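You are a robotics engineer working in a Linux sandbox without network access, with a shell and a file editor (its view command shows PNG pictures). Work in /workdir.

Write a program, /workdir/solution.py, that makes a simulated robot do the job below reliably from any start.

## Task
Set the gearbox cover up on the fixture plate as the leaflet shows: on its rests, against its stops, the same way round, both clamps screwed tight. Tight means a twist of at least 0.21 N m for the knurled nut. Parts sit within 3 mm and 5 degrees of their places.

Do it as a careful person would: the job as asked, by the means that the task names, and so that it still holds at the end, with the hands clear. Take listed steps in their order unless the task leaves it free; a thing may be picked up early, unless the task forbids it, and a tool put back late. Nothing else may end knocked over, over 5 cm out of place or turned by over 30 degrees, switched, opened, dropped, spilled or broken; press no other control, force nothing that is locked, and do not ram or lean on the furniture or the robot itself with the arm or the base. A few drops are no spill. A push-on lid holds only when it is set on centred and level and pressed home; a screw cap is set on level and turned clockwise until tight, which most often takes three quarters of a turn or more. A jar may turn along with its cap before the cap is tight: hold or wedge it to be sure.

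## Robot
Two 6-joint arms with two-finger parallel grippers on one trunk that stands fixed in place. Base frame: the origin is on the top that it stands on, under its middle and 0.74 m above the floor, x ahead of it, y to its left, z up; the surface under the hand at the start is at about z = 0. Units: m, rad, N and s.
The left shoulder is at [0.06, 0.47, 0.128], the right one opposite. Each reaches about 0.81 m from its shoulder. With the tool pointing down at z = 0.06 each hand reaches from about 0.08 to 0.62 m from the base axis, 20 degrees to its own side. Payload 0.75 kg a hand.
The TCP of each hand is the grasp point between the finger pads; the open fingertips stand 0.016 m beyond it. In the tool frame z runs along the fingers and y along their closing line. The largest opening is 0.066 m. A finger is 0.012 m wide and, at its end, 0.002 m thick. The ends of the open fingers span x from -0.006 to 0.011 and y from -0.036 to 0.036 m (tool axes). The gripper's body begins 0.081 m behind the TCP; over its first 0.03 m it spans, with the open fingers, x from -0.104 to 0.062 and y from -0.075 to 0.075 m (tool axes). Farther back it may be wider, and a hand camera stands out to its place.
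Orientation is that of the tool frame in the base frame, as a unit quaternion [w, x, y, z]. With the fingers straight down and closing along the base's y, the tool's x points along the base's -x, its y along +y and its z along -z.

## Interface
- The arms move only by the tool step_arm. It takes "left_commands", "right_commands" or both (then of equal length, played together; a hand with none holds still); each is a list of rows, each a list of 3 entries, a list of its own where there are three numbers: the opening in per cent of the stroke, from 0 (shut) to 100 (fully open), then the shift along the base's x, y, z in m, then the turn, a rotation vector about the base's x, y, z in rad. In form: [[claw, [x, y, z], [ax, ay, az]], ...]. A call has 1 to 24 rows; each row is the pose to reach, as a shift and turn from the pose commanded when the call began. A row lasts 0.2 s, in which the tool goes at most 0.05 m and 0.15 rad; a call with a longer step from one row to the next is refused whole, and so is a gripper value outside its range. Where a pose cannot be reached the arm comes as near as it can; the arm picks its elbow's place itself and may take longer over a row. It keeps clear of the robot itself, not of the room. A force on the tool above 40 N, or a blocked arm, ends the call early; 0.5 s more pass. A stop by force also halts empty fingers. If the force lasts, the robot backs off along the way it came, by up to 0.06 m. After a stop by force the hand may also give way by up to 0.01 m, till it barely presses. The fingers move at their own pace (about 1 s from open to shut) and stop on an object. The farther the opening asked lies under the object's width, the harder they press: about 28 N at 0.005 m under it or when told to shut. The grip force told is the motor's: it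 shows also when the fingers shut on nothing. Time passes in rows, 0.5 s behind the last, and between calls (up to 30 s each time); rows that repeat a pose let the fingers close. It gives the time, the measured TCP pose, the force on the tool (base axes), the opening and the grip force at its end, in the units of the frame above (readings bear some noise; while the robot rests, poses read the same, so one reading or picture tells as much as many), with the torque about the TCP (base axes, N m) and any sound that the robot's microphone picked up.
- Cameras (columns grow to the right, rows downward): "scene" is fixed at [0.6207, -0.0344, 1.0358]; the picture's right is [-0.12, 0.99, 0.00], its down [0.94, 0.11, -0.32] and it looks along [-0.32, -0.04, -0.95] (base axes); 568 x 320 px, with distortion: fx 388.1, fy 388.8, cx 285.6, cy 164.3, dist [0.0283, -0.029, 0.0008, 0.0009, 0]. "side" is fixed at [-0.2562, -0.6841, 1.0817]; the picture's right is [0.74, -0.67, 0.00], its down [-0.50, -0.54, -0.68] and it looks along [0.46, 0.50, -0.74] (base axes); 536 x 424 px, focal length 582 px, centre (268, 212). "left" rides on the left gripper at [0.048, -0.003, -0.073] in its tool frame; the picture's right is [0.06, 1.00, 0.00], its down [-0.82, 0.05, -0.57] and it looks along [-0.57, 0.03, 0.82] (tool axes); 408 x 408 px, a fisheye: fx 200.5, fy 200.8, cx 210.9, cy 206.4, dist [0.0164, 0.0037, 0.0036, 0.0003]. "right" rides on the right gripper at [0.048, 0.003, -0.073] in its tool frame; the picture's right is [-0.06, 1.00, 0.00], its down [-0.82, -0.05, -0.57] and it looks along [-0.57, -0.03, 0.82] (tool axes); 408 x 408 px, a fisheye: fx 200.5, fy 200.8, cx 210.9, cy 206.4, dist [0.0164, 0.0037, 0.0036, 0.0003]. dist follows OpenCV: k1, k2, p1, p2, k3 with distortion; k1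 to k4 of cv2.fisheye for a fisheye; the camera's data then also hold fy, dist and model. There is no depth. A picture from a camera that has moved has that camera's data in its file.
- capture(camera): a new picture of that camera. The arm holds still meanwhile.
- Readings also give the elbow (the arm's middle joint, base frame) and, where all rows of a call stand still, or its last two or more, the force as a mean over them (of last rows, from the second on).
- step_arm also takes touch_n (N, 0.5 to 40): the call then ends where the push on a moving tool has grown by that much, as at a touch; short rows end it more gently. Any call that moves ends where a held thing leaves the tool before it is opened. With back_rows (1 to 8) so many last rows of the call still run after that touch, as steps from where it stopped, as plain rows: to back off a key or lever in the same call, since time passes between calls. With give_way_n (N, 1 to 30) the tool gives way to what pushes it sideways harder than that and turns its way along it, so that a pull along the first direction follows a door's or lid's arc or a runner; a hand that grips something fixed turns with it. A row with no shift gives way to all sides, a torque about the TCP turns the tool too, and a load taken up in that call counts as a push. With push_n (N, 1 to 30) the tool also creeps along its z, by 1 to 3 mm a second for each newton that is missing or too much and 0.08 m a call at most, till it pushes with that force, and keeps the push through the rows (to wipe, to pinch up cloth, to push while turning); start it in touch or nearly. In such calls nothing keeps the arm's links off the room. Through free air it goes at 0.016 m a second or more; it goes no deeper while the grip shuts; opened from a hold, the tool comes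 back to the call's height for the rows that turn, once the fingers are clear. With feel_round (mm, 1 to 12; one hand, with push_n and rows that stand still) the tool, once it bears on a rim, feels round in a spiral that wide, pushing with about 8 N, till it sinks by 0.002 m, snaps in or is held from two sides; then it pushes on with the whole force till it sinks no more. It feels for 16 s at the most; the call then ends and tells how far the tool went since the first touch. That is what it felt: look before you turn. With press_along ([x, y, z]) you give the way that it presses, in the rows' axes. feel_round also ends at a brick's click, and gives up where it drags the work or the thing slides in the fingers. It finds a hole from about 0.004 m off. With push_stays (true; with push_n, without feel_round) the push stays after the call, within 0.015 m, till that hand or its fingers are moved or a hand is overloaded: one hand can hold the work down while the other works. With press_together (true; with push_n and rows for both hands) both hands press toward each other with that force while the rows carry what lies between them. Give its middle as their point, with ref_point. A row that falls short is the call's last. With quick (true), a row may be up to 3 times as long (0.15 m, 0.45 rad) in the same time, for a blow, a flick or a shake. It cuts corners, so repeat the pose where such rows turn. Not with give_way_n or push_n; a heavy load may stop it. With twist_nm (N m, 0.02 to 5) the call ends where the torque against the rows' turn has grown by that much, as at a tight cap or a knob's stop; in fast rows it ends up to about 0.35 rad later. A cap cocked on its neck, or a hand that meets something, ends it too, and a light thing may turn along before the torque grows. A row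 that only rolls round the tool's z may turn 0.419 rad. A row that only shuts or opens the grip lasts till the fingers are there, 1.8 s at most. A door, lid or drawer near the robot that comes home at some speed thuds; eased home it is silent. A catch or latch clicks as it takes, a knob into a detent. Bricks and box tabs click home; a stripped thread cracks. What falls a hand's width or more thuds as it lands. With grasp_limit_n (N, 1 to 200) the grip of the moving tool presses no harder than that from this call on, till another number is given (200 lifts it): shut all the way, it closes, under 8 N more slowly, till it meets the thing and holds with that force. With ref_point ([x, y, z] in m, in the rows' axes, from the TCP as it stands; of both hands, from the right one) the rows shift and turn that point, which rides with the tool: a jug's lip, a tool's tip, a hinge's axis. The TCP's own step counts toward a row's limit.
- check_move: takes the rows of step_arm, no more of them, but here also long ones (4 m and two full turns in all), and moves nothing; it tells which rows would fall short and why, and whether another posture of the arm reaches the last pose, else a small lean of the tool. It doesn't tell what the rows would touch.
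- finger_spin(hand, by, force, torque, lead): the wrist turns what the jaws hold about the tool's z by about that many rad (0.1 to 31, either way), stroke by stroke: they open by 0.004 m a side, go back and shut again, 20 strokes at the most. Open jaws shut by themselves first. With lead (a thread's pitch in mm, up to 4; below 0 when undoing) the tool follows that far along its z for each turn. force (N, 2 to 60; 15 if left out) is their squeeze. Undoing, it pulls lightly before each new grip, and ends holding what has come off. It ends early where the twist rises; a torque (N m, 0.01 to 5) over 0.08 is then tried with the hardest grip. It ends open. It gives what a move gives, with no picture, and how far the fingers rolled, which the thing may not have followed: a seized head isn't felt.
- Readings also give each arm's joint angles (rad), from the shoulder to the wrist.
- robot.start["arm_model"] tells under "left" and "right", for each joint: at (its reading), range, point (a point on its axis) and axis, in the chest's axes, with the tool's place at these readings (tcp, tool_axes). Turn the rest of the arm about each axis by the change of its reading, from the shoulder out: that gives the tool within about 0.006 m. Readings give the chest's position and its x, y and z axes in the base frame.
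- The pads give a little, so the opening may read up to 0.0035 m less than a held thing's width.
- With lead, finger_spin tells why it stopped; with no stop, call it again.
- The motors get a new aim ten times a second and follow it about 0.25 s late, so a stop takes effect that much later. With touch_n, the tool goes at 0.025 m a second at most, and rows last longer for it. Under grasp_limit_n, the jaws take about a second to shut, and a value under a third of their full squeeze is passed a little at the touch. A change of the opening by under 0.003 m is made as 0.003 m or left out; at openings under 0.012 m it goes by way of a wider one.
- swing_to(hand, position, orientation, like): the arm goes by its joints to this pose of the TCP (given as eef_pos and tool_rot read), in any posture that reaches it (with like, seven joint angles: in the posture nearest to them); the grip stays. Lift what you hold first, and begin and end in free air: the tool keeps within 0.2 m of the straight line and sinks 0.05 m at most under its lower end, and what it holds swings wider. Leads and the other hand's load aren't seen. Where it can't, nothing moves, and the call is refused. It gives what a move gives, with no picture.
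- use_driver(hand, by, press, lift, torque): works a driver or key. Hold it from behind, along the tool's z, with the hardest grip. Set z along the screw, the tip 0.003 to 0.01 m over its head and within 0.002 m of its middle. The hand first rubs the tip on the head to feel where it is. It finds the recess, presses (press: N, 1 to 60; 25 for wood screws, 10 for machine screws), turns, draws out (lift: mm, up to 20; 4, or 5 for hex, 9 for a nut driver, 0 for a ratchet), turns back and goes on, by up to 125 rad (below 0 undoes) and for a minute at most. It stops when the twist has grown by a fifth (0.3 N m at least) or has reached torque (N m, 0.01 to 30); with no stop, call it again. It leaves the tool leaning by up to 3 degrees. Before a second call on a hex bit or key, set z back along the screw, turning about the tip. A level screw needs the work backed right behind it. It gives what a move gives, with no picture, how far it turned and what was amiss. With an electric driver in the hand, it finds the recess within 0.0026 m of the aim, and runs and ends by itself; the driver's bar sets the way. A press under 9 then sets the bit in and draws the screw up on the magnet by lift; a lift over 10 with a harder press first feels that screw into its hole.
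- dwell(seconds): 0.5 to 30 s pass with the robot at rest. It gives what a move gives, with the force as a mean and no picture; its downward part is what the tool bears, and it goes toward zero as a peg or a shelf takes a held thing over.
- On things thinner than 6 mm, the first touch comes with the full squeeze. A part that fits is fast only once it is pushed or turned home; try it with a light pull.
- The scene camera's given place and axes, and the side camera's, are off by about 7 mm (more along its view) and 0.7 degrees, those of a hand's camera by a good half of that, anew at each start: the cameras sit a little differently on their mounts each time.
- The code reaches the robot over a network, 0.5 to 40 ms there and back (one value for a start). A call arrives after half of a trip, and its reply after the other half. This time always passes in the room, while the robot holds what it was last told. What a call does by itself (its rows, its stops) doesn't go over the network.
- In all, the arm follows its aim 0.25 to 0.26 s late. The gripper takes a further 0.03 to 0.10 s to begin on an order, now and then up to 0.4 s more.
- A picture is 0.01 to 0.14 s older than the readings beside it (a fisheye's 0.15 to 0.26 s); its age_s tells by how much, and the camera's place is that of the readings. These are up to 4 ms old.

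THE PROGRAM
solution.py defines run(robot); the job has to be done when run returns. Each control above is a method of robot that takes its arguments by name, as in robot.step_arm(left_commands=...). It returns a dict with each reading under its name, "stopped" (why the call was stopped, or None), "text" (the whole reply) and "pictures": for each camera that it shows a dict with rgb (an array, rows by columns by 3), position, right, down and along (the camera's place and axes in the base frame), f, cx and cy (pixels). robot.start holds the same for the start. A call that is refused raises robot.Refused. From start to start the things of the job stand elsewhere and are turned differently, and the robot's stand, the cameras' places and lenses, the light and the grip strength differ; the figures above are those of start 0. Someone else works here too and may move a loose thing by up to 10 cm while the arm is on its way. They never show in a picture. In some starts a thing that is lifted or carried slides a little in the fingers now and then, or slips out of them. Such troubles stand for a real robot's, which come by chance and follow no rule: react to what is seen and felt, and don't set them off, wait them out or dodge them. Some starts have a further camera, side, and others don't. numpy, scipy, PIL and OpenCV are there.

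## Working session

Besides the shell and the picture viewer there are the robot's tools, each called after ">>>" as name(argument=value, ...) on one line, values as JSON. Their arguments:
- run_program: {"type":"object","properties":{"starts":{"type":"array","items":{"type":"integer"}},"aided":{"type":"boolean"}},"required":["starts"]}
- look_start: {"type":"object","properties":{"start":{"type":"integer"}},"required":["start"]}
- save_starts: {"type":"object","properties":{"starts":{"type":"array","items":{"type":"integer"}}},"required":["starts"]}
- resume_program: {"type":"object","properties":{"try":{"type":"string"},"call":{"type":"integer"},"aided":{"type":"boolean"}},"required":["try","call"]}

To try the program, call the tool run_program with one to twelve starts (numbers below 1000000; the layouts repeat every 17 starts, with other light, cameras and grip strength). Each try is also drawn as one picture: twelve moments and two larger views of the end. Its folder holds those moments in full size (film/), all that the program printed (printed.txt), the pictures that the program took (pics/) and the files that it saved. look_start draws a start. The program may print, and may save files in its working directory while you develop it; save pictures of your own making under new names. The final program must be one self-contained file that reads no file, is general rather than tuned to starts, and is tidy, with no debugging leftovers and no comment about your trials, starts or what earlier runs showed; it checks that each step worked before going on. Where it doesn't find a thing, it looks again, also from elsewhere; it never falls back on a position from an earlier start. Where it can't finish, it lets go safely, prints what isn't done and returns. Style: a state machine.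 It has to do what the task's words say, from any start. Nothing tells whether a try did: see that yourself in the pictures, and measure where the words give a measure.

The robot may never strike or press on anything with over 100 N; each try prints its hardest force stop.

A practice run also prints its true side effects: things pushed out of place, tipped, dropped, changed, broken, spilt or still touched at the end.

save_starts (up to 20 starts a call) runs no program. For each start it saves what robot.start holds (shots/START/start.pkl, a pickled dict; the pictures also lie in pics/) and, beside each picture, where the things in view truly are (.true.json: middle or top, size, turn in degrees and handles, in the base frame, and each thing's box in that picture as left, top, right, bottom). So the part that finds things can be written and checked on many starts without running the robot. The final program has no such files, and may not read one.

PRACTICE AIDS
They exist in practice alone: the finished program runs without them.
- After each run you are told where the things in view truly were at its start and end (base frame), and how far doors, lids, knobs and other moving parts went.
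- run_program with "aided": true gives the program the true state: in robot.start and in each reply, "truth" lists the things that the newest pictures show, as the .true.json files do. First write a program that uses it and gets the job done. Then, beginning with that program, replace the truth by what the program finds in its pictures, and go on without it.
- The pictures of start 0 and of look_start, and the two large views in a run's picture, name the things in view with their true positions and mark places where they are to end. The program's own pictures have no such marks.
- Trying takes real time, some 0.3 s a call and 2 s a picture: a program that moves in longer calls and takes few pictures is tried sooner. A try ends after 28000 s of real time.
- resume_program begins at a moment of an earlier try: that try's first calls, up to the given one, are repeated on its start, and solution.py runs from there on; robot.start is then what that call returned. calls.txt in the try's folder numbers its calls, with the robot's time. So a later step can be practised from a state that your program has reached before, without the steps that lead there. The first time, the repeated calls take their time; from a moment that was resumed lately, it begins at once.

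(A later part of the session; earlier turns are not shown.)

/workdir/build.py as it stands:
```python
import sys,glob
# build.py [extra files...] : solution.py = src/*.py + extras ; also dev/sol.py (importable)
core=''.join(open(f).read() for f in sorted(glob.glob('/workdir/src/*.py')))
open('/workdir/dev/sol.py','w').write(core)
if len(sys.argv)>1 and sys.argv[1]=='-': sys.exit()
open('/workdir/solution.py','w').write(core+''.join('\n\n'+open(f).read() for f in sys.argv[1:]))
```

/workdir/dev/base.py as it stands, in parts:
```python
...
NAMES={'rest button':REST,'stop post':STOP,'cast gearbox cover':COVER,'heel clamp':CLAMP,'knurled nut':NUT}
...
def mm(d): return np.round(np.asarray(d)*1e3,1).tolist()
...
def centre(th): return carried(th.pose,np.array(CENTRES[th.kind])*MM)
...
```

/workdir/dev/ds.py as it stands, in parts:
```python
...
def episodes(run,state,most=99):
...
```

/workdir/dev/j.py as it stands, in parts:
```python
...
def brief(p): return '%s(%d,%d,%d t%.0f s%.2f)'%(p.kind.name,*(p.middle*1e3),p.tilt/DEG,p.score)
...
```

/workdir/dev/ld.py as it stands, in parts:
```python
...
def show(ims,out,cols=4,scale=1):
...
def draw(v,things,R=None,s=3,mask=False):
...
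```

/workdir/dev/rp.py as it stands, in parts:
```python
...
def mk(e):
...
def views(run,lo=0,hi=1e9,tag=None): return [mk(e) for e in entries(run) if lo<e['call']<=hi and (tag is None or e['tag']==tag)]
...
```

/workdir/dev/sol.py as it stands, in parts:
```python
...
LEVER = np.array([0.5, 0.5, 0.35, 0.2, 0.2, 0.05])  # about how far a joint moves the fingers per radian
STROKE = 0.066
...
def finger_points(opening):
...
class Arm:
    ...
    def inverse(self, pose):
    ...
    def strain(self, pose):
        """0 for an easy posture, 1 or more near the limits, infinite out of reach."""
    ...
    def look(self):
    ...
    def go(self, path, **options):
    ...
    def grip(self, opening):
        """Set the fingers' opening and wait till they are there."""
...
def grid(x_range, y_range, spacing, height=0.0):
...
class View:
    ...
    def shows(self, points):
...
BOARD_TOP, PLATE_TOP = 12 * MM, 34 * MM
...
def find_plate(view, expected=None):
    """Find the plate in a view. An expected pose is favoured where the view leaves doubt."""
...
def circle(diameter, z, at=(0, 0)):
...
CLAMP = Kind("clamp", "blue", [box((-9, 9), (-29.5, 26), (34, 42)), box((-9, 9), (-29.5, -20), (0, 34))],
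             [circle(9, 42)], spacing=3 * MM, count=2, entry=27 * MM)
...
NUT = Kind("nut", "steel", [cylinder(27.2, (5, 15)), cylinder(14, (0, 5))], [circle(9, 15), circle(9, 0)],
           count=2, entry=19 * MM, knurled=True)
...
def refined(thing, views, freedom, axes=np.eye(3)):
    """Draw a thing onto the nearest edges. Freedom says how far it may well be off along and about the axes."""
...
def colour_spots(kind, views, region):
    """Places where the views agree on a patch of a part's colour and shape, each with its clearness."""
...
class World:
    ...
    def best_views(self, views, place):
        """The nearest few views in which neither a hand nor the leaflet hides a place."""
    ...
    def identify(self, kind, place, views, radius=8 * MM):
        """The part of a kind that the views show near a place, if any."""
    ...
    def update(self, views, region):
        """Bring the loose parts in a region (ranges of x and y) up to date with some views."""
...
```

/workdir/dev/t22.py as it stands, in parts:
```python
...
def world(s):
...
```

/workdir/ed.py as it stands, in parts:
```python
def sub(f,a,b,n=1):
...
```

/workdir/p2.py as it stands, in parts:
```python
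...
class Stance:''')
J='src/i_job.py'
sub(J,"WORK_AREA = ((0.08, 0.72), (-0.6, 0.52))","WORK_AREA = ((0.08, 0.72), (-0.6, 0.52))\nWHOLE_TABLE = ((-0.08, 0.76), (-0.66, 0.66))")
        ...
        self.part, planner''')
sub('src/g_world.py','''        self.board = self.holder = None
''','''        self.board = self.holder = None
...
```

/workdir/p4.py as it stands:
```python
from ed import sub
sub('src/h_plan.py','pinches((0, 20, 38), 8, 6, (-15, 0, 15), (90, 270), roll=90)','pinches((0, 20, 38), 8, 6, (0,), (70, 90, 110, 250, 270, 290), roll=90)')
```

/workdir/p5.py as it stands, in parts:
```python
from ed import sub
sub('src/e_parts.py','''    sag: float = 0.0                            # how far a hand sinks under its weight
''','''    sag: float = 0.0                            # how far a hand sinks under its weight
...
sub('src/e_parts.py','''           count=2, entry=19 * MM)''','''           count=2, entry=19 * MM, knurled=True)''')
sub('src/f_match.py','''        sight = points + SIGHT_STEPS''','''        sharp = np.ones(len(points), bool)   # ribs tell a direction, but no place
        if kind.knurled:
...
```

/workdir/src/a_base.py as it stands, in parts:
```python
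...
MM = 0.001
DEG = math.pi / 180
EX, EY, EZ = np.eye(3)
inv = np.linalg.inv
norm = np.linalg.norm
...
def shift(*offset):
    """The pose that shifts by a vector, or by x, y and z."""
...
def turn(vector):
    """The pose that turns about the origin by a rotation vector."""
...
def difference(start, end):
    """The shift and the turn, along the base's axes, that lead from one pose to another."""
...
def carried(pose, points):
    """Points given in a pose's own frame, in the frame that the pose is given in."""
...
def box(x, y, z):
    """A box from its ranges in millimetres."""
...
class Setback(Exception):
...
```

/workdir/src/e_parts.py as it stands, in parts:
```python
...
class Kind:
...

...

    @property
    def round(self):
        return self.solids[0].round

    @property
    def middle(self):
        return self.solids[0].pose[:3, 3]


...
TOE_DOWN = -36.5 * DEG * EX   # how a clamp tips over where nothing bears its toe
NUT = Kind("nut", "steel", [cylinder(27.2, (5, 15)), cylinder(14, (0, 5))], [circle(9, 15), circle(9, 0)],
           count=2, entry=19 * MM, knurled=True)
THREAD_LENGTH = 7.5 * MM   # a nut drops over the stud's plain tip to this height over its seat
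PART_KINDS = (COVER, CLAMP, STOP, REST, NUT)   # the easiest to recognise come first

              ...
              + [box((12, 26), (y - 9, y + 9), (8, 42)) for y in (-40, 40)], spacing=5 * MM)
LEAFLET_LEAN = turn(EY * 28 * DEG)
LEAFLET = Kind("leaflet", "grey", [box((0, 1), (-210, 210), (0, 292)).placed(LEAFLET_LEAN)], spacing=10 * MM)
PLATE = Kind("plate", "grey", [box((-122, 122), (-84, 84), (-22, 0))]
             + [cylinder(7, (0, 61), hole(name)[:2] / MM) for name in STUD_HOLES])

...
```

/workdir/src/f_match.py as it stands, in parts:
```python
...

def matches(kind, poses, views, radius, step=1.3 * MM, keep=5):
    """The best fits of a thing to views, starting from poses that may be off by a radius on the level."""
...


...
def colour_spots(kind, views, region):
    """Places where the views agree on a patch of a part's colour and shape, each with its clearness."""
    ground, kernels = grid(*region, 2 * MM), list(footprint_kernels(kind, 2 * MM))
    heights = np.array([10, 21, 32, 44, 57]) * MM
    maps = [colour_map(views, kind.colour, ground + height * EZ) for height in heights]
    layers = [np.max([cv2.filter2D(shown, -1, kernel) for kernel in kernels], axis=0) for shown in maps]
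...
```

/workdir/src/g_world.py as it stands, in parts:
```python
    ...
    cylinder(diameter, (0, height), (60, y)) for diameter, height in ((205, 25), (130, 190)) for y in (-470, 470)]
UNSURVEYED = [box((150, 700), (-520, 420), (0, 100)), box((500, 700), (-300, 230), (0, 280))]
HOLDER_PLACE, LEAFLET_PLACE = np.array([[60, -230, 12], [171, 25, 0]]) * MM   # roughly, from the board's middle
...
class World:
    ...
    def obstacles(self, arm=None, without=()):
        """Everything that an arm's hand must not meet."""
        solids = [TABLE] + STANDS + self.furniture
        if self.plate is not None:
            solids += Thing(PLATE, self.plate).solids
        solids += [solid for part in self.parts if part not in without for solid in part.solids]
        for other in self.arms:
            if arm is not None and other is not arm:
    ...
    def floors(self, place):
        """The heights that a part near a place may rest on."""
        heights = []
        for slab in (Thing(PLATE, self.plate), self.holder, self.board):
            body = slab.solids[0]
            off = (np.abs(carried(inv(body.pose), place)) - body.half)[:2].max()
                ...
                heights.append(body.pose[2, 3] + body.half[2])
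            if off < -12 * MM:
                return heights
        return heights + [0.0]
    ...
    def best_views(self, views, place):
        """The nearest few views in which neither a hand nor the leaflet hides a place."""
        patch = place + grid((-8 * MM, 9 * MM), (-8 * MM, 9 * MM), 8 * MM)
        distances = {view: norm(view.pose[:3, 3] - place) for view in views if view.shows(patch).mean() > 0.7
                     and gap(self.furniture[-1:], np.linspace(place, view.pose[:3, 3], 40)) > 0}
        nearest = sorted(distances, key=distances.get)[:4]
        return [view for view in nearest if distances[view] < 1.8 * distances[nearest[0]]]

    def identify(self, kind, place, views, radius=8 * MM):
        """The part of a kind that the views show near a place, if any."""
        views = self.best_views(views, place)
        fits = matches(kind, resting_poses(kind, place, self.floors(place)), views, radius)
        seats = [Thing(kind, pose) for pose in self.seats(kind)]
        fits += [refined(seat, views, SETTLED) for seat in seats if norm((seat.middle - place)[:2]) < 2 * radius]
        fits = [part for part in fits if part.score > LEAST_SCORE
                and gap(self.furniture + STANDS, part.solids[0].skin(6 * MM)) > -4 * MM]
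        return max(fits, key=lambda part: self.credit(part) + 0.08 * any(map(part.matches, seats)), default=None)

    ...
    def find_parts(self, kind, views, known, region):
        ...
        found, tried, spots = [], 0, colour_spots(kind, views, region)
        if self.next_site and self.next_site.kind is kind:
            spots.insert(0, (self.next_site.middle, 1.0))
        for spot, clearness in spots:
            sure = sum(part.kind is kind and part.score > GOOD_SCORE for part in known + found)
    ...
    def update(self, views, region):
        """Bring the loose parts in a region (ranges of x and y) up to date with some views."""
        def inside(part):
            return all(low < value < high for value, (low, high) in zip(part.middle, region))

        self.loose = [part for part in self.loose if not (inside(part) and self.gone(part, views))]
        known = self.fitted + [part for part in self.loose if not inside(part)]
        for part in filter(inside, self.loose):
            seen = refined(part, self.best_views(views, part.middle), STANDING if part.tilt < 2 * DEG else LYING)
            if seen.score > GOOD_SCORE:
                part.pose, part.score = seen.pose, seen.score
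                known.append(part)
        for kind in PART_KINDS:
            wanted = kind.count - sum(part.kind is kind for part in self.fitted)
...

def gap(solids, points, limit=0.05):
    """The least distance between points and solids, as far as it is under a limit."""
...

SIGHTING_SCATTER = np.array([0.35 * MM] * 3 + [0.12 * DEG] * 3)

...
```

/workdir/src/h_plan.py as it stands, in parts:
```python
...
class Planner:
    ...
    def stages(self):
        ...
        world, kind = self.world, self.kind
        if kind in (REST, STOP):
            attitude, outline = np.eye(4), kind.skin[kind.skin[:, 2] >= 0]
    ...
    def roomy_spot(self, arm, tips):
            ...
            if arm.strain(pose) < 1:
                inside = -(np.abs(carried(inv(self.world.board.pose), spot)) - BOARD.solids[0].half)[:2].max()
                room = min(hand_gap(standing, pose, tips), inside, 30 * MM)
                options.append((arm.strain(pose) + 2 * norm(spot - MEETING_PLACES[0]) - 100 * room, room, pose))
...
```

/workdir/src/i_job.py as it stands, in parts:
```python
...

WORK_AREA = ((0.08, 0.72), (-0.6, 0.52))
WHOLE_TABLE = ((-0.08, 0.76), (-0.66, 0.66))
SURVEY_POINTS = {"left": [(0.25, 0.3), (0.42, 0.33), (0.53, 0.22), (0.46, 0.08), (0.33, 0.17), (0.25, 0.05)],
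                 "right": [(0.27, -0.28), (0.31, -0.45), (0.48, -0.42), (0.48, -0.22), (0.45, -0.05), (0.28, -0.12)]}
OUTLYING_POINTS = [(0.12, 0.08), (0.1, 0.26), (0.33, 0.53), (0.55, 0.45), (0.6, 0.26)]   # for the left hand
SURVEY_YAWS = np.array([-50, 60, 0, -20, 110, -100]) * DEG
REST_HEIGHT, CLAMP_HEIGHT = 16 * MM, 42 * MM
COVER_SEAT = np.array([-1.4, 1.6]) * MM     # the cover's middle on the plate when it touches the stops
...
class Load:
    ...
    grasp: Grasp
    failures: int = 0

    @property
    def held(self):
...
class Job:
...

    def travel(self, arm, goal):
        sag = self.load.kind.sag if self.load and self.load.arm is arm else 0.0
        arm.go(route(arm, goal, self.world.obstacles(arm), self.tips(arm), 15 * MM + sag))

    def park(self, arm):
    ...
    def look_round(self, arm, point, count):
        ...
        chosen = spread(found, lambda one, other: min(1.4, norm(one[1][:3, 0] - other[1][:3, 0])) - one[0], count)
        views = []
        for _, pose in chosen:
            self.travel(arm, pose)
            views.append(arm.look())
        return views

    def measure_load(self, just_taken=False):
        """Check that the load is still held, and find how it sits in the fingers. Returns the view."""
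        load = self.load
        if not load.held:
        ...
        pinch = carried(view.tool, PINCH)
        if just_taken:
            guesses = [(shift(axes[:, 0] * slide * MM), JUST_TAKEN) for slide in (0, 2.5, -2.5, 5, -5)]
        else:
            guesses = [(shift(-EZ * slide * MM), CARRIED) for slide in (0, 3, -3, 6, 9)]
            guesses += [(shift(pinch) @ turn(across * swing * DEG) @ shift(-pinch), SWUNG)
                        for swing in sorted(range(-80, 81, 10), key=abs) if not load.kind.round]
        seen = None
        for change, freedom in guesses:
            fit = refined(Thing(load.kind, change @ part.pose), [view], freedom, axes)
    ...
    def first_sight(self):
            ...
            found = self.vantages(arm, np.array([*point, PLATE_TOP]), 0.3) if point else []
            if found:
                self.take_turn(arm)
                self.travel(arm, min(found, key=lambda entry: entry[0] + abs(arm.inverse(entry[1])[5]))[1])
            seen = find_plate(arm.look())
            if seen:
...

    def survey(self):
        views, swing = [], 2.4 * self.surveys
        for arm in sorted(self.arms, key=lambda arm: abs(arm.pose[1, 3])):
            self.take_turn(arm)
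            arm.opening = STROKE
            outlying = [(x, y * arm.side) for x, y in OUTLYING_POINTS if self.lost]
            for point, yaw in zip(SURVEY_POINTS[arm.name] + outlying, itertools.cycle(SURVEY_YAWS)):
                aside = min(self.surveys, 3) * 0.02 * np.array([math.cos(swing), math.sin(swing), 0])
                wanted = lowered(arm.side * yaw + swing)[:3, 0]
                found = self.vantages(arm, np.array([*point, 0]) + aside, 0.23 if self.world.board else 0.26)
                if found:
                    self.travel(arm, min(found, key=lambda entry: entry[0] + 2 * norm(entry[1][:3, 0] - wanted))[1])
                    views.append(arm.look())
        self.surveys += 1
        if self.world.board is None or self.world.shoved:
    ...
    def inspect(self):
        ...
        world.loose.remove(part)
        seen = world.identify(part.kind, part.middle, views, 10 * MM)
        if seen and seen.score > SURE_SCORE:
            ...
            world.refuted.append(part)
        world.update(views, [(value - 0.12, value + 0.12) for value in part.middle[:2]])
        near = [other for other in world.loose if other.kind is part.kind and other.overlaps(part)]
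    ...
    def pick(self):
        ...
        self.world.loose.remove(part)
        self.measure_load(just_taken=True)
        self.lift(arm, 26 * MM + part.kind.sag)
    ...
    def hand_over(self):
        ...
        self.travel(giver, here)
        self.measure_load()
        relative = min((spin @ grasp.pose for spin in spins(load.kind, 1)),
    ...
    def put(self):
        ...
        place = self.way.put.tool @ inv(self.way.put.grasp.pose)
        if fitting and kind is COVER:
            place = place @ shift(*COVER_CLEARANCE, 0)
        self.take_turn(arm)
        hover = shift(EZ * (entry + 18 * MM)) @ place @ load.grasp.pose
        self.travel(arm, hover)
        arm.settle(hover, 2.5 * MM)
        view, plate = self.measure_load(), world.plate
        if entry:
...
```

```bash
cd /workdir && cat > p6.py <<'EOF'
from ed import sub
sub('src/e_parts.py','''PART_KINDS = (COVER''','''PINS = (REST, STOP)
PART_KINDS = (COVER''')
sub('src/g_world.py','if kind in (REST, STOP):','if kind in PINS:')
sub('src/h_plan.py','if kind in (REST, STOP):','if kind in PINS:')
# floors
sub('src/g_world.py','''        for slab in (Thing(PLATE, self.plate), self.holder, self.board):
''','''        flat = [part for part in self.parts if not part.kind.round and abs(part.pose[2, 2]) > 0.99]
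        for slab in sorted(flat + [Thing(PLATE, self.plate), self.holder, self.board], key=lambda slab: -slab.middle[2]):
''')
sub('src/g_world.py','''            if off < -12 * MM:
''','''            if off < -12 * MM and slab not in flat:
''')
sub('src/g_world.py','''        """The nearest few views in which neither a hand nor the leaflet hides a place."""
        patch = place + grid((-8 * MM, 9 * MM), (-8 * MM, 9 * MM), 8 * MM)
        distances = {view: norm(view.pose[:3, 3] - place) for view in views if view.shows(patch).mean() > 0.7
                     and gap(self.furniture[-1:], np.linspace(place, view.pose[:3, 3], 40)) > 0}
''','''        """The nearest few views in which no hand, furniture or fitted part hides a place."""
        place = np.r_[place[:2], max(place[2], self.floors(place)[-1] + 8 * MM)]
        patch, solids = place + grid((-8 * MM, 9 * MM), (-8 * MM, 9 * MM), 8 * MM), self.fixed_solids
        distances = {view: norm(view.pose[:3, 3] - place) for view in views if view.shows(patch).mean() > 0.7
                     and gap(solids, np.linspace(place, view.pose[:3, 3], 60)[4:]) > -2 * MM}
''')
sub('src/g_world.py','''    @property
    def next_site(self):''','''    @property
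    def fixed_solids(self):
        plate = [] if self.plate is None else [Thing(PLATE, self.plate)]
        return STANDS + self.furniture + [solid for thing in plate + self.fitted for solid in thing.solids]

    @property
    def next_site(self):''')
sub('src/g_world.py','''        solids = [TABLE] + STANDS + self.furniture
        if self.plate is not None:
            solids += Thing(PLATE, self.plate).solids
        solids += [solid for part in self.parts if part not in without for solid in part.solids]
''','''        solids = [TABLE] + self.fixed_solids
        solids += [solid for part in self.loose if part not in without for solid in part.solids]
''')
sub('src/g_world.py','''        fits = [part for part in fits if part.score > LEAST_SCORE
                and gap(self.furniture + STANDS, part.solids[0].skin(6 * MM)) > -4 * MM]
''','''        for part in fits if len(views) == 1 else []:
            part.score *= 0.75   # a single view is easily matched by chance
        fits = [part for part in fits if part.score > LEAST_SCORE
                and gap(self.fixed_solids, part.solids[0].skin(6 * MM)) > -4 * MM]
''')
sub('src/g_world.py','''        """The heights that a part near a place may rest on."""
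        heights = []
''','''        """The heights that a part near a place may rest on, from the top down."""
        heights = [PLATE_TOP + STUD_LENGTH - 7 * MM for stud in Thing(PLATE, self.plate).solids[1:]
                   if norm((stud.pose[:3, 3] - place)[:2]) < 12 * MM]
''')
sub('src/e_parts.py','''PLATE = Kind("plate", "grey", [box((-122, 122), (-84, 84), (-22, 0))]
             + [cylinder(7, (0, 61), hole''','''STUD_LENGTH = 61 * MM
PLATE = Kind("plate", "grey", [box((-122, 122), (-84, 84), (-22, 0))]
             + [cylinder(7, (0, STUD_LENGTH / MM), hole''')
sub('src/f_match.py','''    ground, kernels = grid(*region, 2 * MM), list(footprint_kernels(kind, 2 * MM))
    heights = np.array([10, 21, 32, 44, 57]) * MM
''','''    ground, kernels = grid(*region[:2], 2 * MM), list(footprint_kernels(kind, 2 * MM))
    heights = np.arange(10 * MM, region[2][1], 12 * MM)
''')
sub('src/g_world.py','(ranges of x and y)','(ranges of x, y and z)')
sub('src/i_job.py','''WORK_AREA = ((0.08, 0.72), (-0.6, 0.52))
WHOLE_TABLE = ((-0.08, 0.76), (-0.66, 0.66))''','''WORK_AREA = ((0.08, 0.72), (-0.6, 0.52), (0, 0.065))
WHOLE_TABLE = ((-0.08, 0.76), (-0.66, 0.66), (0, 0.11))''')
sub('src/i_job.py','''[(value - 0.12, value + 0.12) for value in part.middle[:2]])''','''[(value - 0.12, value + 0.12) for value in part.middle[:2]] + [WORK_AREA[2]])''')
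# skipping viewpoints without a route
sub('src/i_job.py','''    def travel(self, arm, goal):
        sag = self.load.kind.sag if self.load and self.load.arm is arm else 0.0
        arm.go(route(arm, goal, self.world.obstacles(arm), self.tips(arm), 15 * MM + sag))
''','''    def path_to(self, arm, goal):
        sag = self.load.kind.sag if self.load and self.load.arm is arm else 0.0
        return route(arm, goal, self.world.obstacles(arm), self.tips(arm), 15 * MM + sag)

    def travel(self, arm, goal):
        arm.go(self.path_to(arm, goal))

    def look_from(self, arm, poses):
        """A list with the view from the first of some poses that the arm gets to, if there is one."""
        for path in filter(None, (self.path_to(arm, pose) for pose in poses)):
            arm.go(path)
            return [arm.look()]
        return []
''')
sub('src/i_job.py','''        views = []
        for _, pose in chosen:
            self.travel(arm, pose)
            views.append(arm.look())
        return views
''','''        return [view for _, pose in chosen for view in self.look_from(arm, [pose])] or [arm.look()]
''')
sub('src/i_job.py','''                if found:
                    self.travel(arm, min(found, key=lambda entry: entry[0] + 2 * norm(entry[1][:3, 0] - wanted))[1])
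                    views.append(arm.look())
''','''                found.sort(key=lambda entry: entry[0] + 2 * norm(entry[1][:3, 0] - wanted))
                views += self.look_from(arm, [pose for _, pose in found[:6]])
''')
sub('src/i_job.py','''            self.travel(arm, pose)
            seen = find_plate(arm.look(), self.world.plate)
            if seen:
                self.world.move_plate(seen.pose)
                return
''','''            for view in self.look_from(arm, [pose]):
                seen = find_plate(view, self.world.plate)
                if seen:
                    self.world.move_plate(seen.pose)
                    return
''')
# in hand
sub('src/i_job.py','''    failures: int = 0

''','''    width: float = 0.0   # of the fingers when its place in them was last measured
    failures: int = 0

''')
sub('src/i_job.py','''    def measure_load(self, just_taken=False):
        """Check that the load is still held, and find how it sits in the fingers. Returns the view."""
''','''    def measure_load(self):
        """Check that the load is still held, and find how it sits in the fingers. Returns the view.

        One view hardly tells a shift along the pads from a slide downward. Fingers that have shut
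        farther since the last look speak for the first, all else for the second.
        """
''')
sub('src/i_job.py','''        if just_taken:
            guesses = [(shift(axes[:, 0] * slide * MM), JUST_TAKEN) for slide in (0, 2.5, -2.5, 5, -5)]
        else:
            guesses = [(shift(-EZ * slide * MM), CARRIED) for slide in (0, 3, -3, 6, 9)]
            guesses += [(shift(pinch) @ turn(across * swing * DEG) @ shift(-pinch), SWUNG)
                        for swing in sorted(range(-80, 81, 10), key=abs) if not load.kind.round]
        seen = None
''','''        if abs(load.arm.width - load.width) > 0.5 * MM:
            guesses = [(shift(axes[:, 0] * slide * MM), JUST_TAKEN) for slide in (0, 2.5, -2.5, 5, -5)]
        else:
            guesses = [(shift(-EZ * slide * MM), CARRIED) for slide in (0, 3, 6, 9)]
        if load.width and load.kind not in PINS:
            guesses += [(shift(pinch) @ turn(across * swing * DEG) @ shift(-pinch), SWUNG)
                        for swing in sorted(range(-80, 81, 10), key=abs)]
        seen, load.width = None, load.arm.width
''')
s=open('src/i_job.py').read().replace('measure_load(just_taken=True)','measure_load()'); open('src/i_job.py','w').write(s)
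sub('src/i_job.py','''        if fitting and kind is COVER:
            self.push_home(arm, target.pose @ load.grasp.pose)
''','''        if fitting and kind is COVER:
            self.push_home(arm, target.pose @ load.grasp.pose)
        elif fitting and kind not in PINS:
            self.measure_load()
            if load.part.tilt > 12 * DEG:
                raise Setback(f"the {kind.name} has tipped over on the stud")
''')
EOF
PYTHONPATH=. python p6.py && python build.py - && cd dev && cat > t50.py <<'EOF'
from ds import *
D=pickle.load(open('pairs.pkl','rb'))
class L: pass
n=0
for d in D:
    k=[k for k in PART_KINDS if k.name==d['kind']][0]; e=d['es'][1]; v=mk(e)
    j=object.__new__(Job); a=L(); a.look=lambda:v; a.pose=v.tool; a.width=e['width']
    j.load=Load(a,k,Grasp(d['grasp'],d['width']),d['es'][0]['width']); p0=j.load.part
    try: j.measure_load()
    except Setback as s: print(d['run'],e['call'],s); continue
    p=j.load.part; c=difference(p0.pose@shift(k.middle),p.pose@shift(k.middle)); R=v.tool[:3,:3]; tr=[]
    for e in d['es']:
        w=mk(e); q=Thing(k,w.tool@inv(d['grasp'])); T=[carried(d['frame'],t['centre']) for t in e['truth'] if NAMES.get(t['name']) is k]
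        tr.append((min(T,key=lambda t:norm(t-centre(q)))-centre(q))[2] if T else np.nan)
    if norm(c[:3])>1.2*MM or norm(c[3:])>2*DEG or abs(tr[1]-tr[0])>2.2*MM: print(d['run'][2:],e['call'],k.name,mm(R.T@c[:3]),round(norm(c[3:])/DEG),'true slide %.1f'%((tr[0]-tr[1])*1e3),[round(e['width']*1e3,1) for e in d['es']])
EOF
python t50.py
```

```text
1_start1 617 nut [-0.3, 0.0, -1.2] 10 true slide 1.0 [25.1, 25.1]
4_start5 197 rest [0.5, 0.1, 3.3] 0 true slide 3.5 [14.7, 14.7]
024_start10 382 the cover does not show in the fingers
4_start13 359 stop [-0.1, 0.0, 2.9] 0 true slide 0.2 [17.6, 17.6]
6_start6 579 nut [-2.1, -0.3, -0.0] 0 true slide 1.2 [26.6, 25.2]
6_start12 445 cover [-0.1, 0.0, 5.9] 0 true slide 5.1 [54.7, 54.7]
6_start24 95 rest [0.7, 0.0, 2.7] 0 true slide 2.2 [14.4, 14.4]
6_start35 248 stop [0.0, 0.1, 3.1] 0 true slide 4.5 [17.4, 17.7]
```

```bash
cd /workdir/dev && cat > t51.py <<'EOF'
from ds import *
D=pickle.load(open('pairs.pkl','rb')); ims=[]
for d in D:
    if (d['run'],d['es'][1]['call']) in (('021_start1',617),('024_start13',359)):
        k=[k for k in PART_KINDS if k.name==d['kind']][0]
        for e in d['es']:
            v=mk(e); p=Thing(k,v.tool@inv(d['grasp'])); f=refined(p,[v],CARRIED); print(e['call'],round(f.score,2),round(p.tilt/DEG),[(t['tilt']) for t in e['truth'] if NAMES.get(t['name']) is k])
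            ims.append(draw(v,[p],45,4))
show(ims,'a',4)
EOF
python t51.py
```

```text
613 0.27 0 [0, 0]
617 0.25 0 [0, 0]
354 0.72 40 [0, 40, 0]
359 0.7 0 [0, 0, 0]
```

View /workdir/v/a.png

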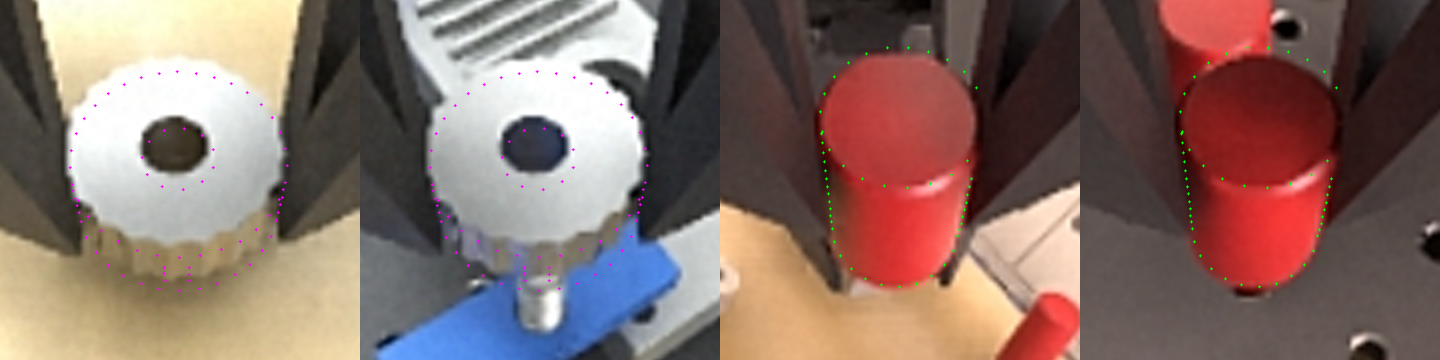

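```bash
cd /workdir && sed -i 's/\[circle(9, 15), circle(9, 0)\]/[circle(8.4, 15), circle(8.4, 0)]/' src/e_parts.py && python build.py - && cd dev && cat > t52.py <<'EOF'
from ds import *
import sys
# whole survey update against truth
for run in sys.argv[2:]:
    for n,(c,j,es,truth) in enumerate(episodes(run,'SURVEY',int(sys.argv[1]))):
        V=[mk(e) for e in es]; w=j.world; t0=time.time()
        w.update(V,WHOLE_TABLE if j.lost else WORK_AREA)
        fit=[centre(p) for p in w.fitted]
        miss=[(k.name,mm(p),t) for k,p,t in truth if not any(q.kind is k and norm(centre(q)-p)<.012 for q in w.parts)]
        ghost=[brief(q) for q in w.loose if not any(q.kind is k and norm(centre(q)-p)<.012 for k,p,t in truth)]
        low=[brief(q) for q in w.loose if q.score<.5 and brief(q) not in ghost]
        print(run[2:],c,'%.0fs'%(time.time()-t0),'MISS' if miss else '',*miss,'GHOST' if ghost else '',*ghost,'low' if low else '',*low,flush=True)
EOF
(python t52.py 4 026_start19 026_start6 026_start16 026_start10 026_start0 026_start5 026_start12 > o1 2>&1 &  python t52.py 2 026_start24 026_start26 026_start28 026_start31 026_start35 024_start0 024_start3 024_start4 024_start8 024_start9 024_start11 024_start13 024_start14 > o2 2>&1; wait); cat o1 o2
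```

```text
6_start19 52 28s   low stop(424,-43,37 t0 s0.45) rest(302,212,19 t90 s0.44)
6_start19 615 8s   low nut(361,-455,13 t92 s0.42)
6_start19 699 9s   
6_start19 780 10s MISS ('nut', [360.3, -454.0, 13.0], 90) GHOST nut(484,-175,14 t48 s0.55) 
6_start6 48 28s   low rest(376,163,19 t91 s0.44)
6_start6 239 14s   low nut(332,-276,22 t0 s0.46)
6_start6 292 17s   low nut(331,-275,21 t0 s0.42)
6_start6 600 5s   low nut(332,-276,22 t0 s0.49) nut(321,-78,93 t0 s0.00)
6_start16 54 27s   
6_start16 106 22s   
6_start16 226 46s   
6_start16 292 43s   low rest(434,186,37 t90 s0.48)
6_start10 47 28s MISS ('clamp', [427.0, -358.5, 41.0], 0)  low nut(447,-449,13 t58 s0.49) nut(359,-455,13 t90 s0.42)
6_start10 507 8s MISS ('nut', [447.6, -447.4, 13.0], 60) GHOST nut(320,35,48 t60 s0.56) low nut(360,-455,12 t39 s0.39)
6_start10 594 8s MISS ('nut', [360.6, -454.0, 13.0], 90) GHOST nut(354,38,24 t40 s0.65) 
6_start10 831 8s   
6_start0 47 25s   low rest(423,326,7 t92 s0.49) nut(358,-456,13 t89 s0.49)
6_start5 52 26s   low clamp(438,-309,58 t0 s0.49) rest(328,245,30 t0 s0.37) nut(515,-346,24 t36 s0.38)
6_start12 49 26s   low rest(591,197,8 t180 s0.40) nut(494,-407,23 t34 s0.44)
6_start12 271 20s MISS ('nut', [497.1, -408.5, 20.0], 0) GHOST nut(478,95,23 t39 s0.71) low nut(314,-309,22 t0 s0.43)
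6_start24 47 25s   
6_start26 48 29s MISS ('rest', [602.0, 253.5, 8.0], 90) GHOST rest(247,464,18 t0 s0.31) low clamp(441,-308,58 t0 s0.43) rest(335,153,19 t91 s0.40)
6_start26 616 9s MISS ('nut', [394.6, -398.3, 13.0], 53) GHOST nut(304,-87,47 t92 s0.40) 
6_start28 54 26s   
6_start28 591 4s   
6_start31 55 22s   
6_start31 599 9s   
6_start35 51 25s   
4_start0 47 29s   low rest(423,326,7 t92 s0.50) nut(505,-339,24 t37 s0.48) nut(358,-456,13 t89 s0.47)
4_start0 322 17s MISS ('clamp', [430.1, -360.5, 41.0], 0) ('nut', [359.1, -454.5, 13.0], 90) GHOST clamp(544,71,9 t101 s0.55) nut(222,138,26 t70 s0.50) 
4_start3 53 23s   low rest(265,48,20 t92 s0.41) nut(367,-452,13 t89 s0.44)
4_start3 564 4s   
4_start4 49 23s MISS ('stop', [515.5, 255.9, 33.0], 0) GHOST stop(522,257,26 t0 s0.53) low rest(297,228,22 t77 s0.48)
4_start8 48 25s   low clamp(444,-308,58 t0 s0.39)
4_start8 562 6s   
4_start9 48 25s MISS ('rest', [602.4, 253.5, 8.0], 90)  low rest(335,153,20 t90 s0.40)
4_start9 638 6s   
4_start11 55 25s   
4_start13 58 24s   
4_start14 52 24s   
4_start14 178 23s MISS ('nut', [307.4, -341.5, 20.0], 0) GHOST nut(343,100,26 t58 s0.44) low rest(275,-142,42 t89 s0.47)
```

```bash
cd /workdir/dev && cat > t53.py <<'EOF'
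from ds import *
for run,c0,kind in (('026_start10',47,CLAMP),('026_start5',52,CLAMP),('026_start5',52,NUT),('026_start6',239,NUT),('026_start26',48,REST),('024_start4',49,STOP)):
    for c,j,es,truth in episodes(run,'SURVEY'):
        if c!=c0: continue
        V=[mk(e) for e in es]; w=j.world; spots=colour_spots(kind,V,WORK_AREA)
        for k,p,t in truth:
            if k is not kind: continue
            r=[(i,round(float(cl),2),mm(s-p)) for i,(s,cl) in enumerate(spots) if norm((s-p)[:2])<.02][:1]
            pl=spots[r[0][0]][0] if r else p
            patch=pl+grid((-.008,.009),(-.008,.009),.008)
            info=[(round(norm(v.pose[:3,3]-pl)*1e3),round(float(v.shows(patch).mean()),1),round(gap(w.fixed_solids,np.linspace(pl,v.pose[:3,3],60)[4:])*1e3)) for v in V]
            f=w.identify(kind,pl,V)
            print(run[4:],k.name,mm(p),r,sorted(info)[:5],len(w.best_views(V,pl)),f and brief(f))
EOF
python t53.py
```

```text
start10 clamp [426.5, -278.5, 41.0] [(0, 0.75, [1.5, 0.5, 17.0])] [(177, 1.0, 9), (227, 0.4, 12), (229, 1.0, 12), (254, 1.0, 14), (298, 0.0, 17)] 3 clamp(426,-277,58 t0 s0.79)
start10 clamp [427.0, -358.5, 41.0] [] [(209, 1.0, 4), (209, 1.0, 8), (256, 0.8, 10), (268, 0.0, 11), (293, 0.0, 14)] 3 clamp(427,-357,58 t0 s0.71)
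start5 clamp [434.9, -229.6, 41.0] [(0, 0.8, [-0.9, 1.6, 17.0])] [(187, 1.0, 10), (223, 1.0, 12), (264, 1.0, 14), (278, 0.0, 15), (311, 0.0, 19)] 4 clamp(432,-229,58 t0 s0.73)
start5 clamp [436.0, -309.6, 41.0] [(1, 0.65, [12.0, -0.4, 17.0])] [(194, 0.9, 8), (219, 0.9, 12), (245, 0.0, 10), (263, 1.0, 10), (307, 0.0, 11)] 3 clamp(438,-309,58 t0 s0.49)
start5 nut [515.6, -347.5, 20.0] [(6, 0.58, [-9.6, -2.5, 14.0])] [(251, 0.9, 36), (260, 0.6, 22), (313, 0.0, 20), (320, 0.7, 34), (362, 0.0, 34)] 1 nut(515,-346,24 t36 s0.38)
start5 nut [355.5, -342.7, 20.0] [(4, 0.58, [-1.5, 0.7, 2.0])] [(192, 1.0, 22), (224, 1.0, 24), (234, 1.0, 24), (245, 0.0, 24), (262, 0.6, 25)] 3 nut(352,-342,22 t0 s0.81)
start6 nut [333.0, -276.8, 20.0] [(13, 0.55, [-1.0, 0.8, 2.0])] [(187, 1.0, 23), (270, 0.8, 22), (281, 0.0, 23), (292, 0.0, 23), (322, 1.0, 23)] 3 nut(332,-276,22 t0 s0.46)
start6 nut [365.3, -340.2, 20.0] [(17, 0.52, [-1.3, 2.2, 14.0])] [(186, 1.0, 34), (276, 0.0, 34), (277, 1.0, 34), (280, 1.0, 34), (311, 0.7, 33)] 3 nut(364,-339,22 t0 s0.47)
start26 rest [332.8, 158.2, 20.0] [(0, 0.77, [3.2, -6.2, 2.0])] [(179, 1.0, 13), (225, 1.0, 16), (229, 0.4, 20), (232, 1.0, 14), (267, 1.0, 11)] 4 rest(335,153,19 t91 s0.40)
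start26 rest [473.8, 284.4, 25.0] [(1, 0.77, [0.2, -0.4, 9.0])] [(231, 0.9, 36), (283, 1.0, 33), (316, 0.0, 36), (322, 0.0, 36), (369, 0.0, 36)] 2 rest(475,285,29 t0 s0.64)
start26 rest [602.0, 253.5, 8.0] [(34, 0.15, [-2.0, 0.5, 2.0])] [(322, 0.1, 37), (374, 0.0, 24), (384, 0.6, 14), (415, 0.0, 29), (474, 0.0, 6)] 0 None
start4 stop [354.6, 144.7, 33.0] [(0, 0.76, [-0.6, 1.3, 13.0])] [(163, 1.0, 40), (207, 0.3, 39), (207, 1.0, 42), (210, 0.2, 42), (212, 1.0, 41)] 3 stop(354,145,38 t0 s0.92)
start4 stop [459.2, 317.8, 33.0] [(2, 0.66, [2.8, 2.2, -11.0])] [(248, 1.0, 25), (306, 1.0, 22), (336, 0.0, 24), (349, 0.0, 25), (358, 0.0, 26)] 2 stop(459,318,38 t0 s0.76)
start4 stop [515.5, 255.9, 33.0] [(1, 0.66, [0.5, 0.1, 1.0])] [(249, 1.0, 36), (299, 0.6, 33), (320, 0.0, 36), (340, 0.0, 36), (366, 0.0, 33)] 1 stop(522,257,26 t0 s0.53)
```

```bash
cd /workdir/dev && cat > t54.py <<'EOF'
from ds import *
ims=[]
for run in ('026_start10','026_start5','026_start16'):
    for c,j,es,truth in episodes(run,'SURVEY',1):
        V=[mk(e) for e in es]; w=j.world
        if run=='026_start10': print([(mm(s),round(float(c),2)) for s,c in colour_spots(CLAMP,V,WORK_AREA)[:8]])
        g=grid((0.0,.72),(-.62,.62),.004,.02)
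        n=sum(v.shows(g)*(norm(g-v.pose[:3,3],axis=2)<.31) for v in V)
        im=np.dstack([np.where(n==0,120,np.where(n==1,255,n*30)),np.where(n==0,0,n*45+60),n*40]).astype(np.float32)
        for k,p,t in truth: cv2.circle(im,(int(p[0]/.004),int((p[1]+.62)/.004)),2,(255,255,255),-1)
        ims.append(im.transpose(1,0,2)[::-1,::-1])
show(ims,'a',3,1.6)
EOF
python t54.py
```

```text
[([428.0, -278.0, 58.0], 0.75), ([450.0, -358.0, 58.0], 0.73), ([162.0, -510.0, 58.0], 0.53), ([262.0, -524.0, 58.0], 0.48), ([384.0, 306.0, 46.0], 0.47), ([192.0, -474.0, 46.0], 0.47), ([484.0, 284.0, 46.0], 0.46), ([198.0, -432.0, 58.0], 0.45)]
```

View /workdir/v/a.png

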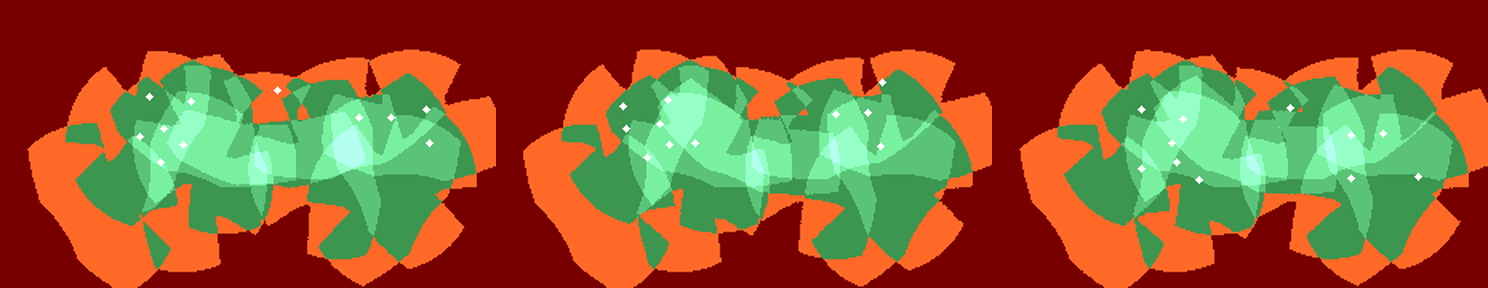

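```bash
cd /workdir && cat > p7.py <<'EOF'
from ed import sub
sub('src/i_job.py','''SURVEY_POINTS = {"left": [(0.25, 0.3), (0.42, 0.33), (0.53, 0.22), (0.46, 0.08), (0.33, 0.17), (0.25, 0.05)],
                 "right": [(0.27, -0.28), (0.31, -0.45), (0.48, -0.42), (0.48, -0.22), (0.45, -0.05), (0.28, -0.12)]}
OUTLYING_POINTS = [(0.12, 0.08), (0.1, 0.26), (0.33, 0.53), (0.55, 0.45), (0.6, 0.26)]   # for the left hand
SURVEY_YAWS = np.array([-50, 60, 0, -20, 110, -100]) * DEG
''','')
s=open('src/i_job.py').read(); a=s.index('    def survey(self):'); b=s.index('        self.surveys += 1')
s=s[:a]+'''    def survey(self):
        for arm in self.arms:
            self.park(arm)
            arm.grip(STROKE)
        poses, views = survey_poses(self.world, self.lost, self.surveys), []
        for arm in self.arms:
            self.take_turn(arm)
            while poses[arm]:
                poses[arm].sort(key=lambda pose: -norm((arm.inverse(pose) - arm.joints) * LEVER ** 0.5))
                views += self.look_from(arm, [poses[arm].pop()])
'''+s[b:]
open('src/i_job.py','w').write(s)
sub('src/i_job.py','''WORK_AREA = ((0.08, 0.72), (-0.6, 0.52), (0, 0.065))
WHOLE_TABLE = ((-0.08, 0.76), (-0.66, 0.66), (0, 0.11))
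''','')
sub('src/g_world.py','''UNSURVEYED = [''','''WORK_AREA = ((0.08, 0.72), (-0.6, 0.52), (0, 0.065))
WHOLE_TABLE = ((-0.08, 0.76), (-0.66, 0.66), (0, 0.11))
UNSURVEYED = [''')
sub('src/g_world.py','''SIGHTING_SCATTER =''','''def survey_poses(world, widely, seed):
    """For each arm, poses from which the cameras together see the board and its surroundings best."""
    cells = grid(*WHOLE_TABLE[:2], 25 * MM, BOARD_TOP).reshape(-1, 3)
    cells = cells[np.min([norm(cells - arm.shoulder, axis=1) for arm in world.arms], axis=0) < 0.68]
    board = world.board or Thing(BOARD, shift(world.plate[:3, 3] * [1, 1, 0] + 20 * MM * EX))
    need = np.exp(-board.solids[0].distance(cells) / (0.3 if widely else 0.07))
    chance, solids, options = np.random.default_rng(seed), world.obstacles(), []
    for arm in world.arms:
        view = arm.look()
        for point in chance.choice(cells[cells[:, 1] * arm.side > -0.12], 1500):
            yaw, pitch, distance = chance.uniform([-math.pi, -15 * DEG, 0.19], [math.pi, 15 * DEG, 0.27])
            pose = vantage(arm, lowered(yaw, pitch), point, distance)
            if arm.strain(pose) < 0.8 and hand_gap(solids, pose, finger_points(STROKE)) > 20 * MM:
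                there = carried(view.tool @ inv(pose), cells)
                nearness = np.clip((0.34 - norm(there - view.pose[:3, 3], axis=1)) / 0.12, 0, 1)
                options.append((arm, pose, nearness * view.shows(there)))
    poses = {arm: [] for arm in world.arms}
    for _ in range(26 if widely else 16):
        arm, pose, seen = options.pop(np.argmax([seen @ need for _, _, seen in options]))
        poses[arm].append(pose)
        need *= 1 - 0.55 * seen
    return poses


SIGHTING_SCATTER =''')
sub('src/g_world.py','''    def identify(self, kind, place, views, radius=8 * MM):
        """The part of a kind that the views show near a place, if any."""
        views = self.best_views(views, place)
        fits = matches(kind, resting_poses(kind, place, self.floors(place)), views, radius)
''','''    def identify(self, kind, place, views):
        """The part of a kind that the views show near a place, if any."""
        views, (radius, step) = self.best_views(views, place), np.array((9, 1.3) if kind.round else (14, 1.75)) * MM
        fits = matches(kind, resting_poses(kind, place, self.floors(place)), views, radius, step)
''')
sub('src/f_match.py','radius, step=1.3 * MM, keep=5','radius, step, keep=5')
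sub('src/i_job.py','world.identify(part.kind, part.middle, views, 10 * MM)','world.identify(part.kind, part.middle, views)')
sub('src/g_world.py','''        if self.next_site and self.next_site.kind is kind:
            spots.insert(0, (self.next_site.middle, 1.0))
''','''        likely = [self.next_site.middle] if self.next_site and self.next_site.kind is kind else []
        likely += list(carried(self.holder.pose, HELD_CLAMPS)) if kind is CLAMP else []
        spots = [(spot, 1.0) for spot in likely if inside(spot, region)] + spots
''')
sub('src/g_world.py','''        def inside(part):
            return all(low < value < high for value, (low, high) in zip(part.middle, region))

        self.loose = [part for part in self.loose if not (inside(part) and self.gone(part, views))]
        known = self.fitted + [part for part in self.loose if not inside(part)]
        for part in filter(inside, self.loose):
            seen = refined(part, self.best_views(views, part.middle), STANDING if part.tilt < 2 * DEG else LYING)
            if seen.score > GOOD_SCORE:
                part.pose, part.score = seen.pose, seen.score
                known.append(part)
''','''        self.loose = [part for part in self.loose if not (inside(part.middle, region) and self.gone(part, views))]
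        known = self.fitted + [part for part in self.loose if not inside(part.middle, region)]
        for part in [part for part in self.loose if part not in known]:
            best = self.best_views(views, part.middle)
            seen = refined(part, best, STANDING if part.tilt < 2 * DEG else LYING)
            if seen.score > GOOD_SCORE and len(best) > 1:
                part.pose, part.score = seen.pose, seen.score
                known.append(part)
            elif len(best) > 1:
                part.score = (part.score + seen.score) / 2
''')
sub('src/g_world.py','''def gap(solids, points''','''def inside(point, region):
    return all(low < value < high for value, (low, high) in zip(point, region))


def gap(solids, points''')
sub('src/e_parts.py','''LEAFLET_LEAN =''','''HELD_CLAMPS = np.array([[0, -40, 46], [0, 40, 46]]) * MM   # the middles of clamps on the holder
LEAFLET_LEAN =''')
sub('src/i_job.py','''[(value - 0.12, value + 0.12) for value in part.middle[:2]] + [WORK_AREA[2]])''','''np.add.outer(part.middle, (-0.12, 0.12)).clip(max=[[1], [1], [max(0.065, part.middle[2] + 0.01)]]))''')
sub('src/i_job.py','''        world.update(views, np.add.outer(part.middle, (-0.12, 0.12)).clip(max=[[1], [1], [max(0.065, part.middle[2] + 0.01)]]))''','''        x, y, z = part.middle
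        world.update(views, ((x - 0.12, x + 0.12), (y - 0.12, y + 0.12), (0, max(WORK_AREA[2][1], z + 0.01))))''')
sub('src/h_plan.py','''                inside = -(np.abs''','''                within = -(np.abs''')
sub('src/h_plan.py','pose, tips), inside, 30','pose, tips), within, 30')
EOF
PYTHONPATH=. python p7.py && python build.py - && cd dev && cat > t55.py <<'EOF'
from ds import *
ims=[]
for run,wide,first in (('026_start10',False,True),('026_start5',False,False),('026_start16',True,False)):
    for c,j,es,truth in episodes(run,'SURVEY',1):
        V=[mk(e) for e in es]; w=j.world
        if first: w.board=None; w.furniture=list(UNSURVEYED)
        ref={}
        for a in w.arms: ref[a]=[v for v in V if v.arm.name==a.name][0]; a.look=(lambda v:lambda:v)(ref[a])
        t0=time.time(); P=survey_poses(w,wide,0); print(time.time()-t0,[len(p) for p in P.values()],[[round(q[2,3]*1e3) for q in p] for p in P.values()])
        g=grid((0.0,.72),(-.62,.62),.004,.02)
        n=0
        for a,ps in P.items():
            for p in ps: h=carried(ref[a].tool@inv(p),g); n=n+ref[a].shows(h)*(norm(h-ref[a].pose[:3,3],axis=2)<.31)
        im=np.dstack([np.where(n==0,120,np.where(n==1,255,n*30)),np.where(n==0,0,n*45+60),n*40]).astype(np.float32)
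        for k,p,t in truth: cv2.circle(im,(int(p[0]/.004),int((p[1]+.62)/.004)),2,(255,255,255),-1)
        ims.append(im.transpose(1,0,2)[::-1,::-1])
show(ims,'a',3,1.6)
EOF
python t55.py
```

```text
1.181769847869873 [6, 10] [[140, 139, 141, 156, 138, 138], [146, 141, 142, 148, 144, 137, 139, 140, 137, 148]]
1.5850582122802734 [8, 8] [[136, 126, 124, 128, 122, 120, 132, 133], [120, 128, 125, 119, 114, 115, 109, 125]]
1.5837366580963135 [11, 15] [[125, 135, 120, 119, 122, 131, 120, 134, 121, 122, 123], [112, 126, 112, 121, 122, 115, 113, 137, 114, 125, 123, 115, 123, 112, 108]]
```

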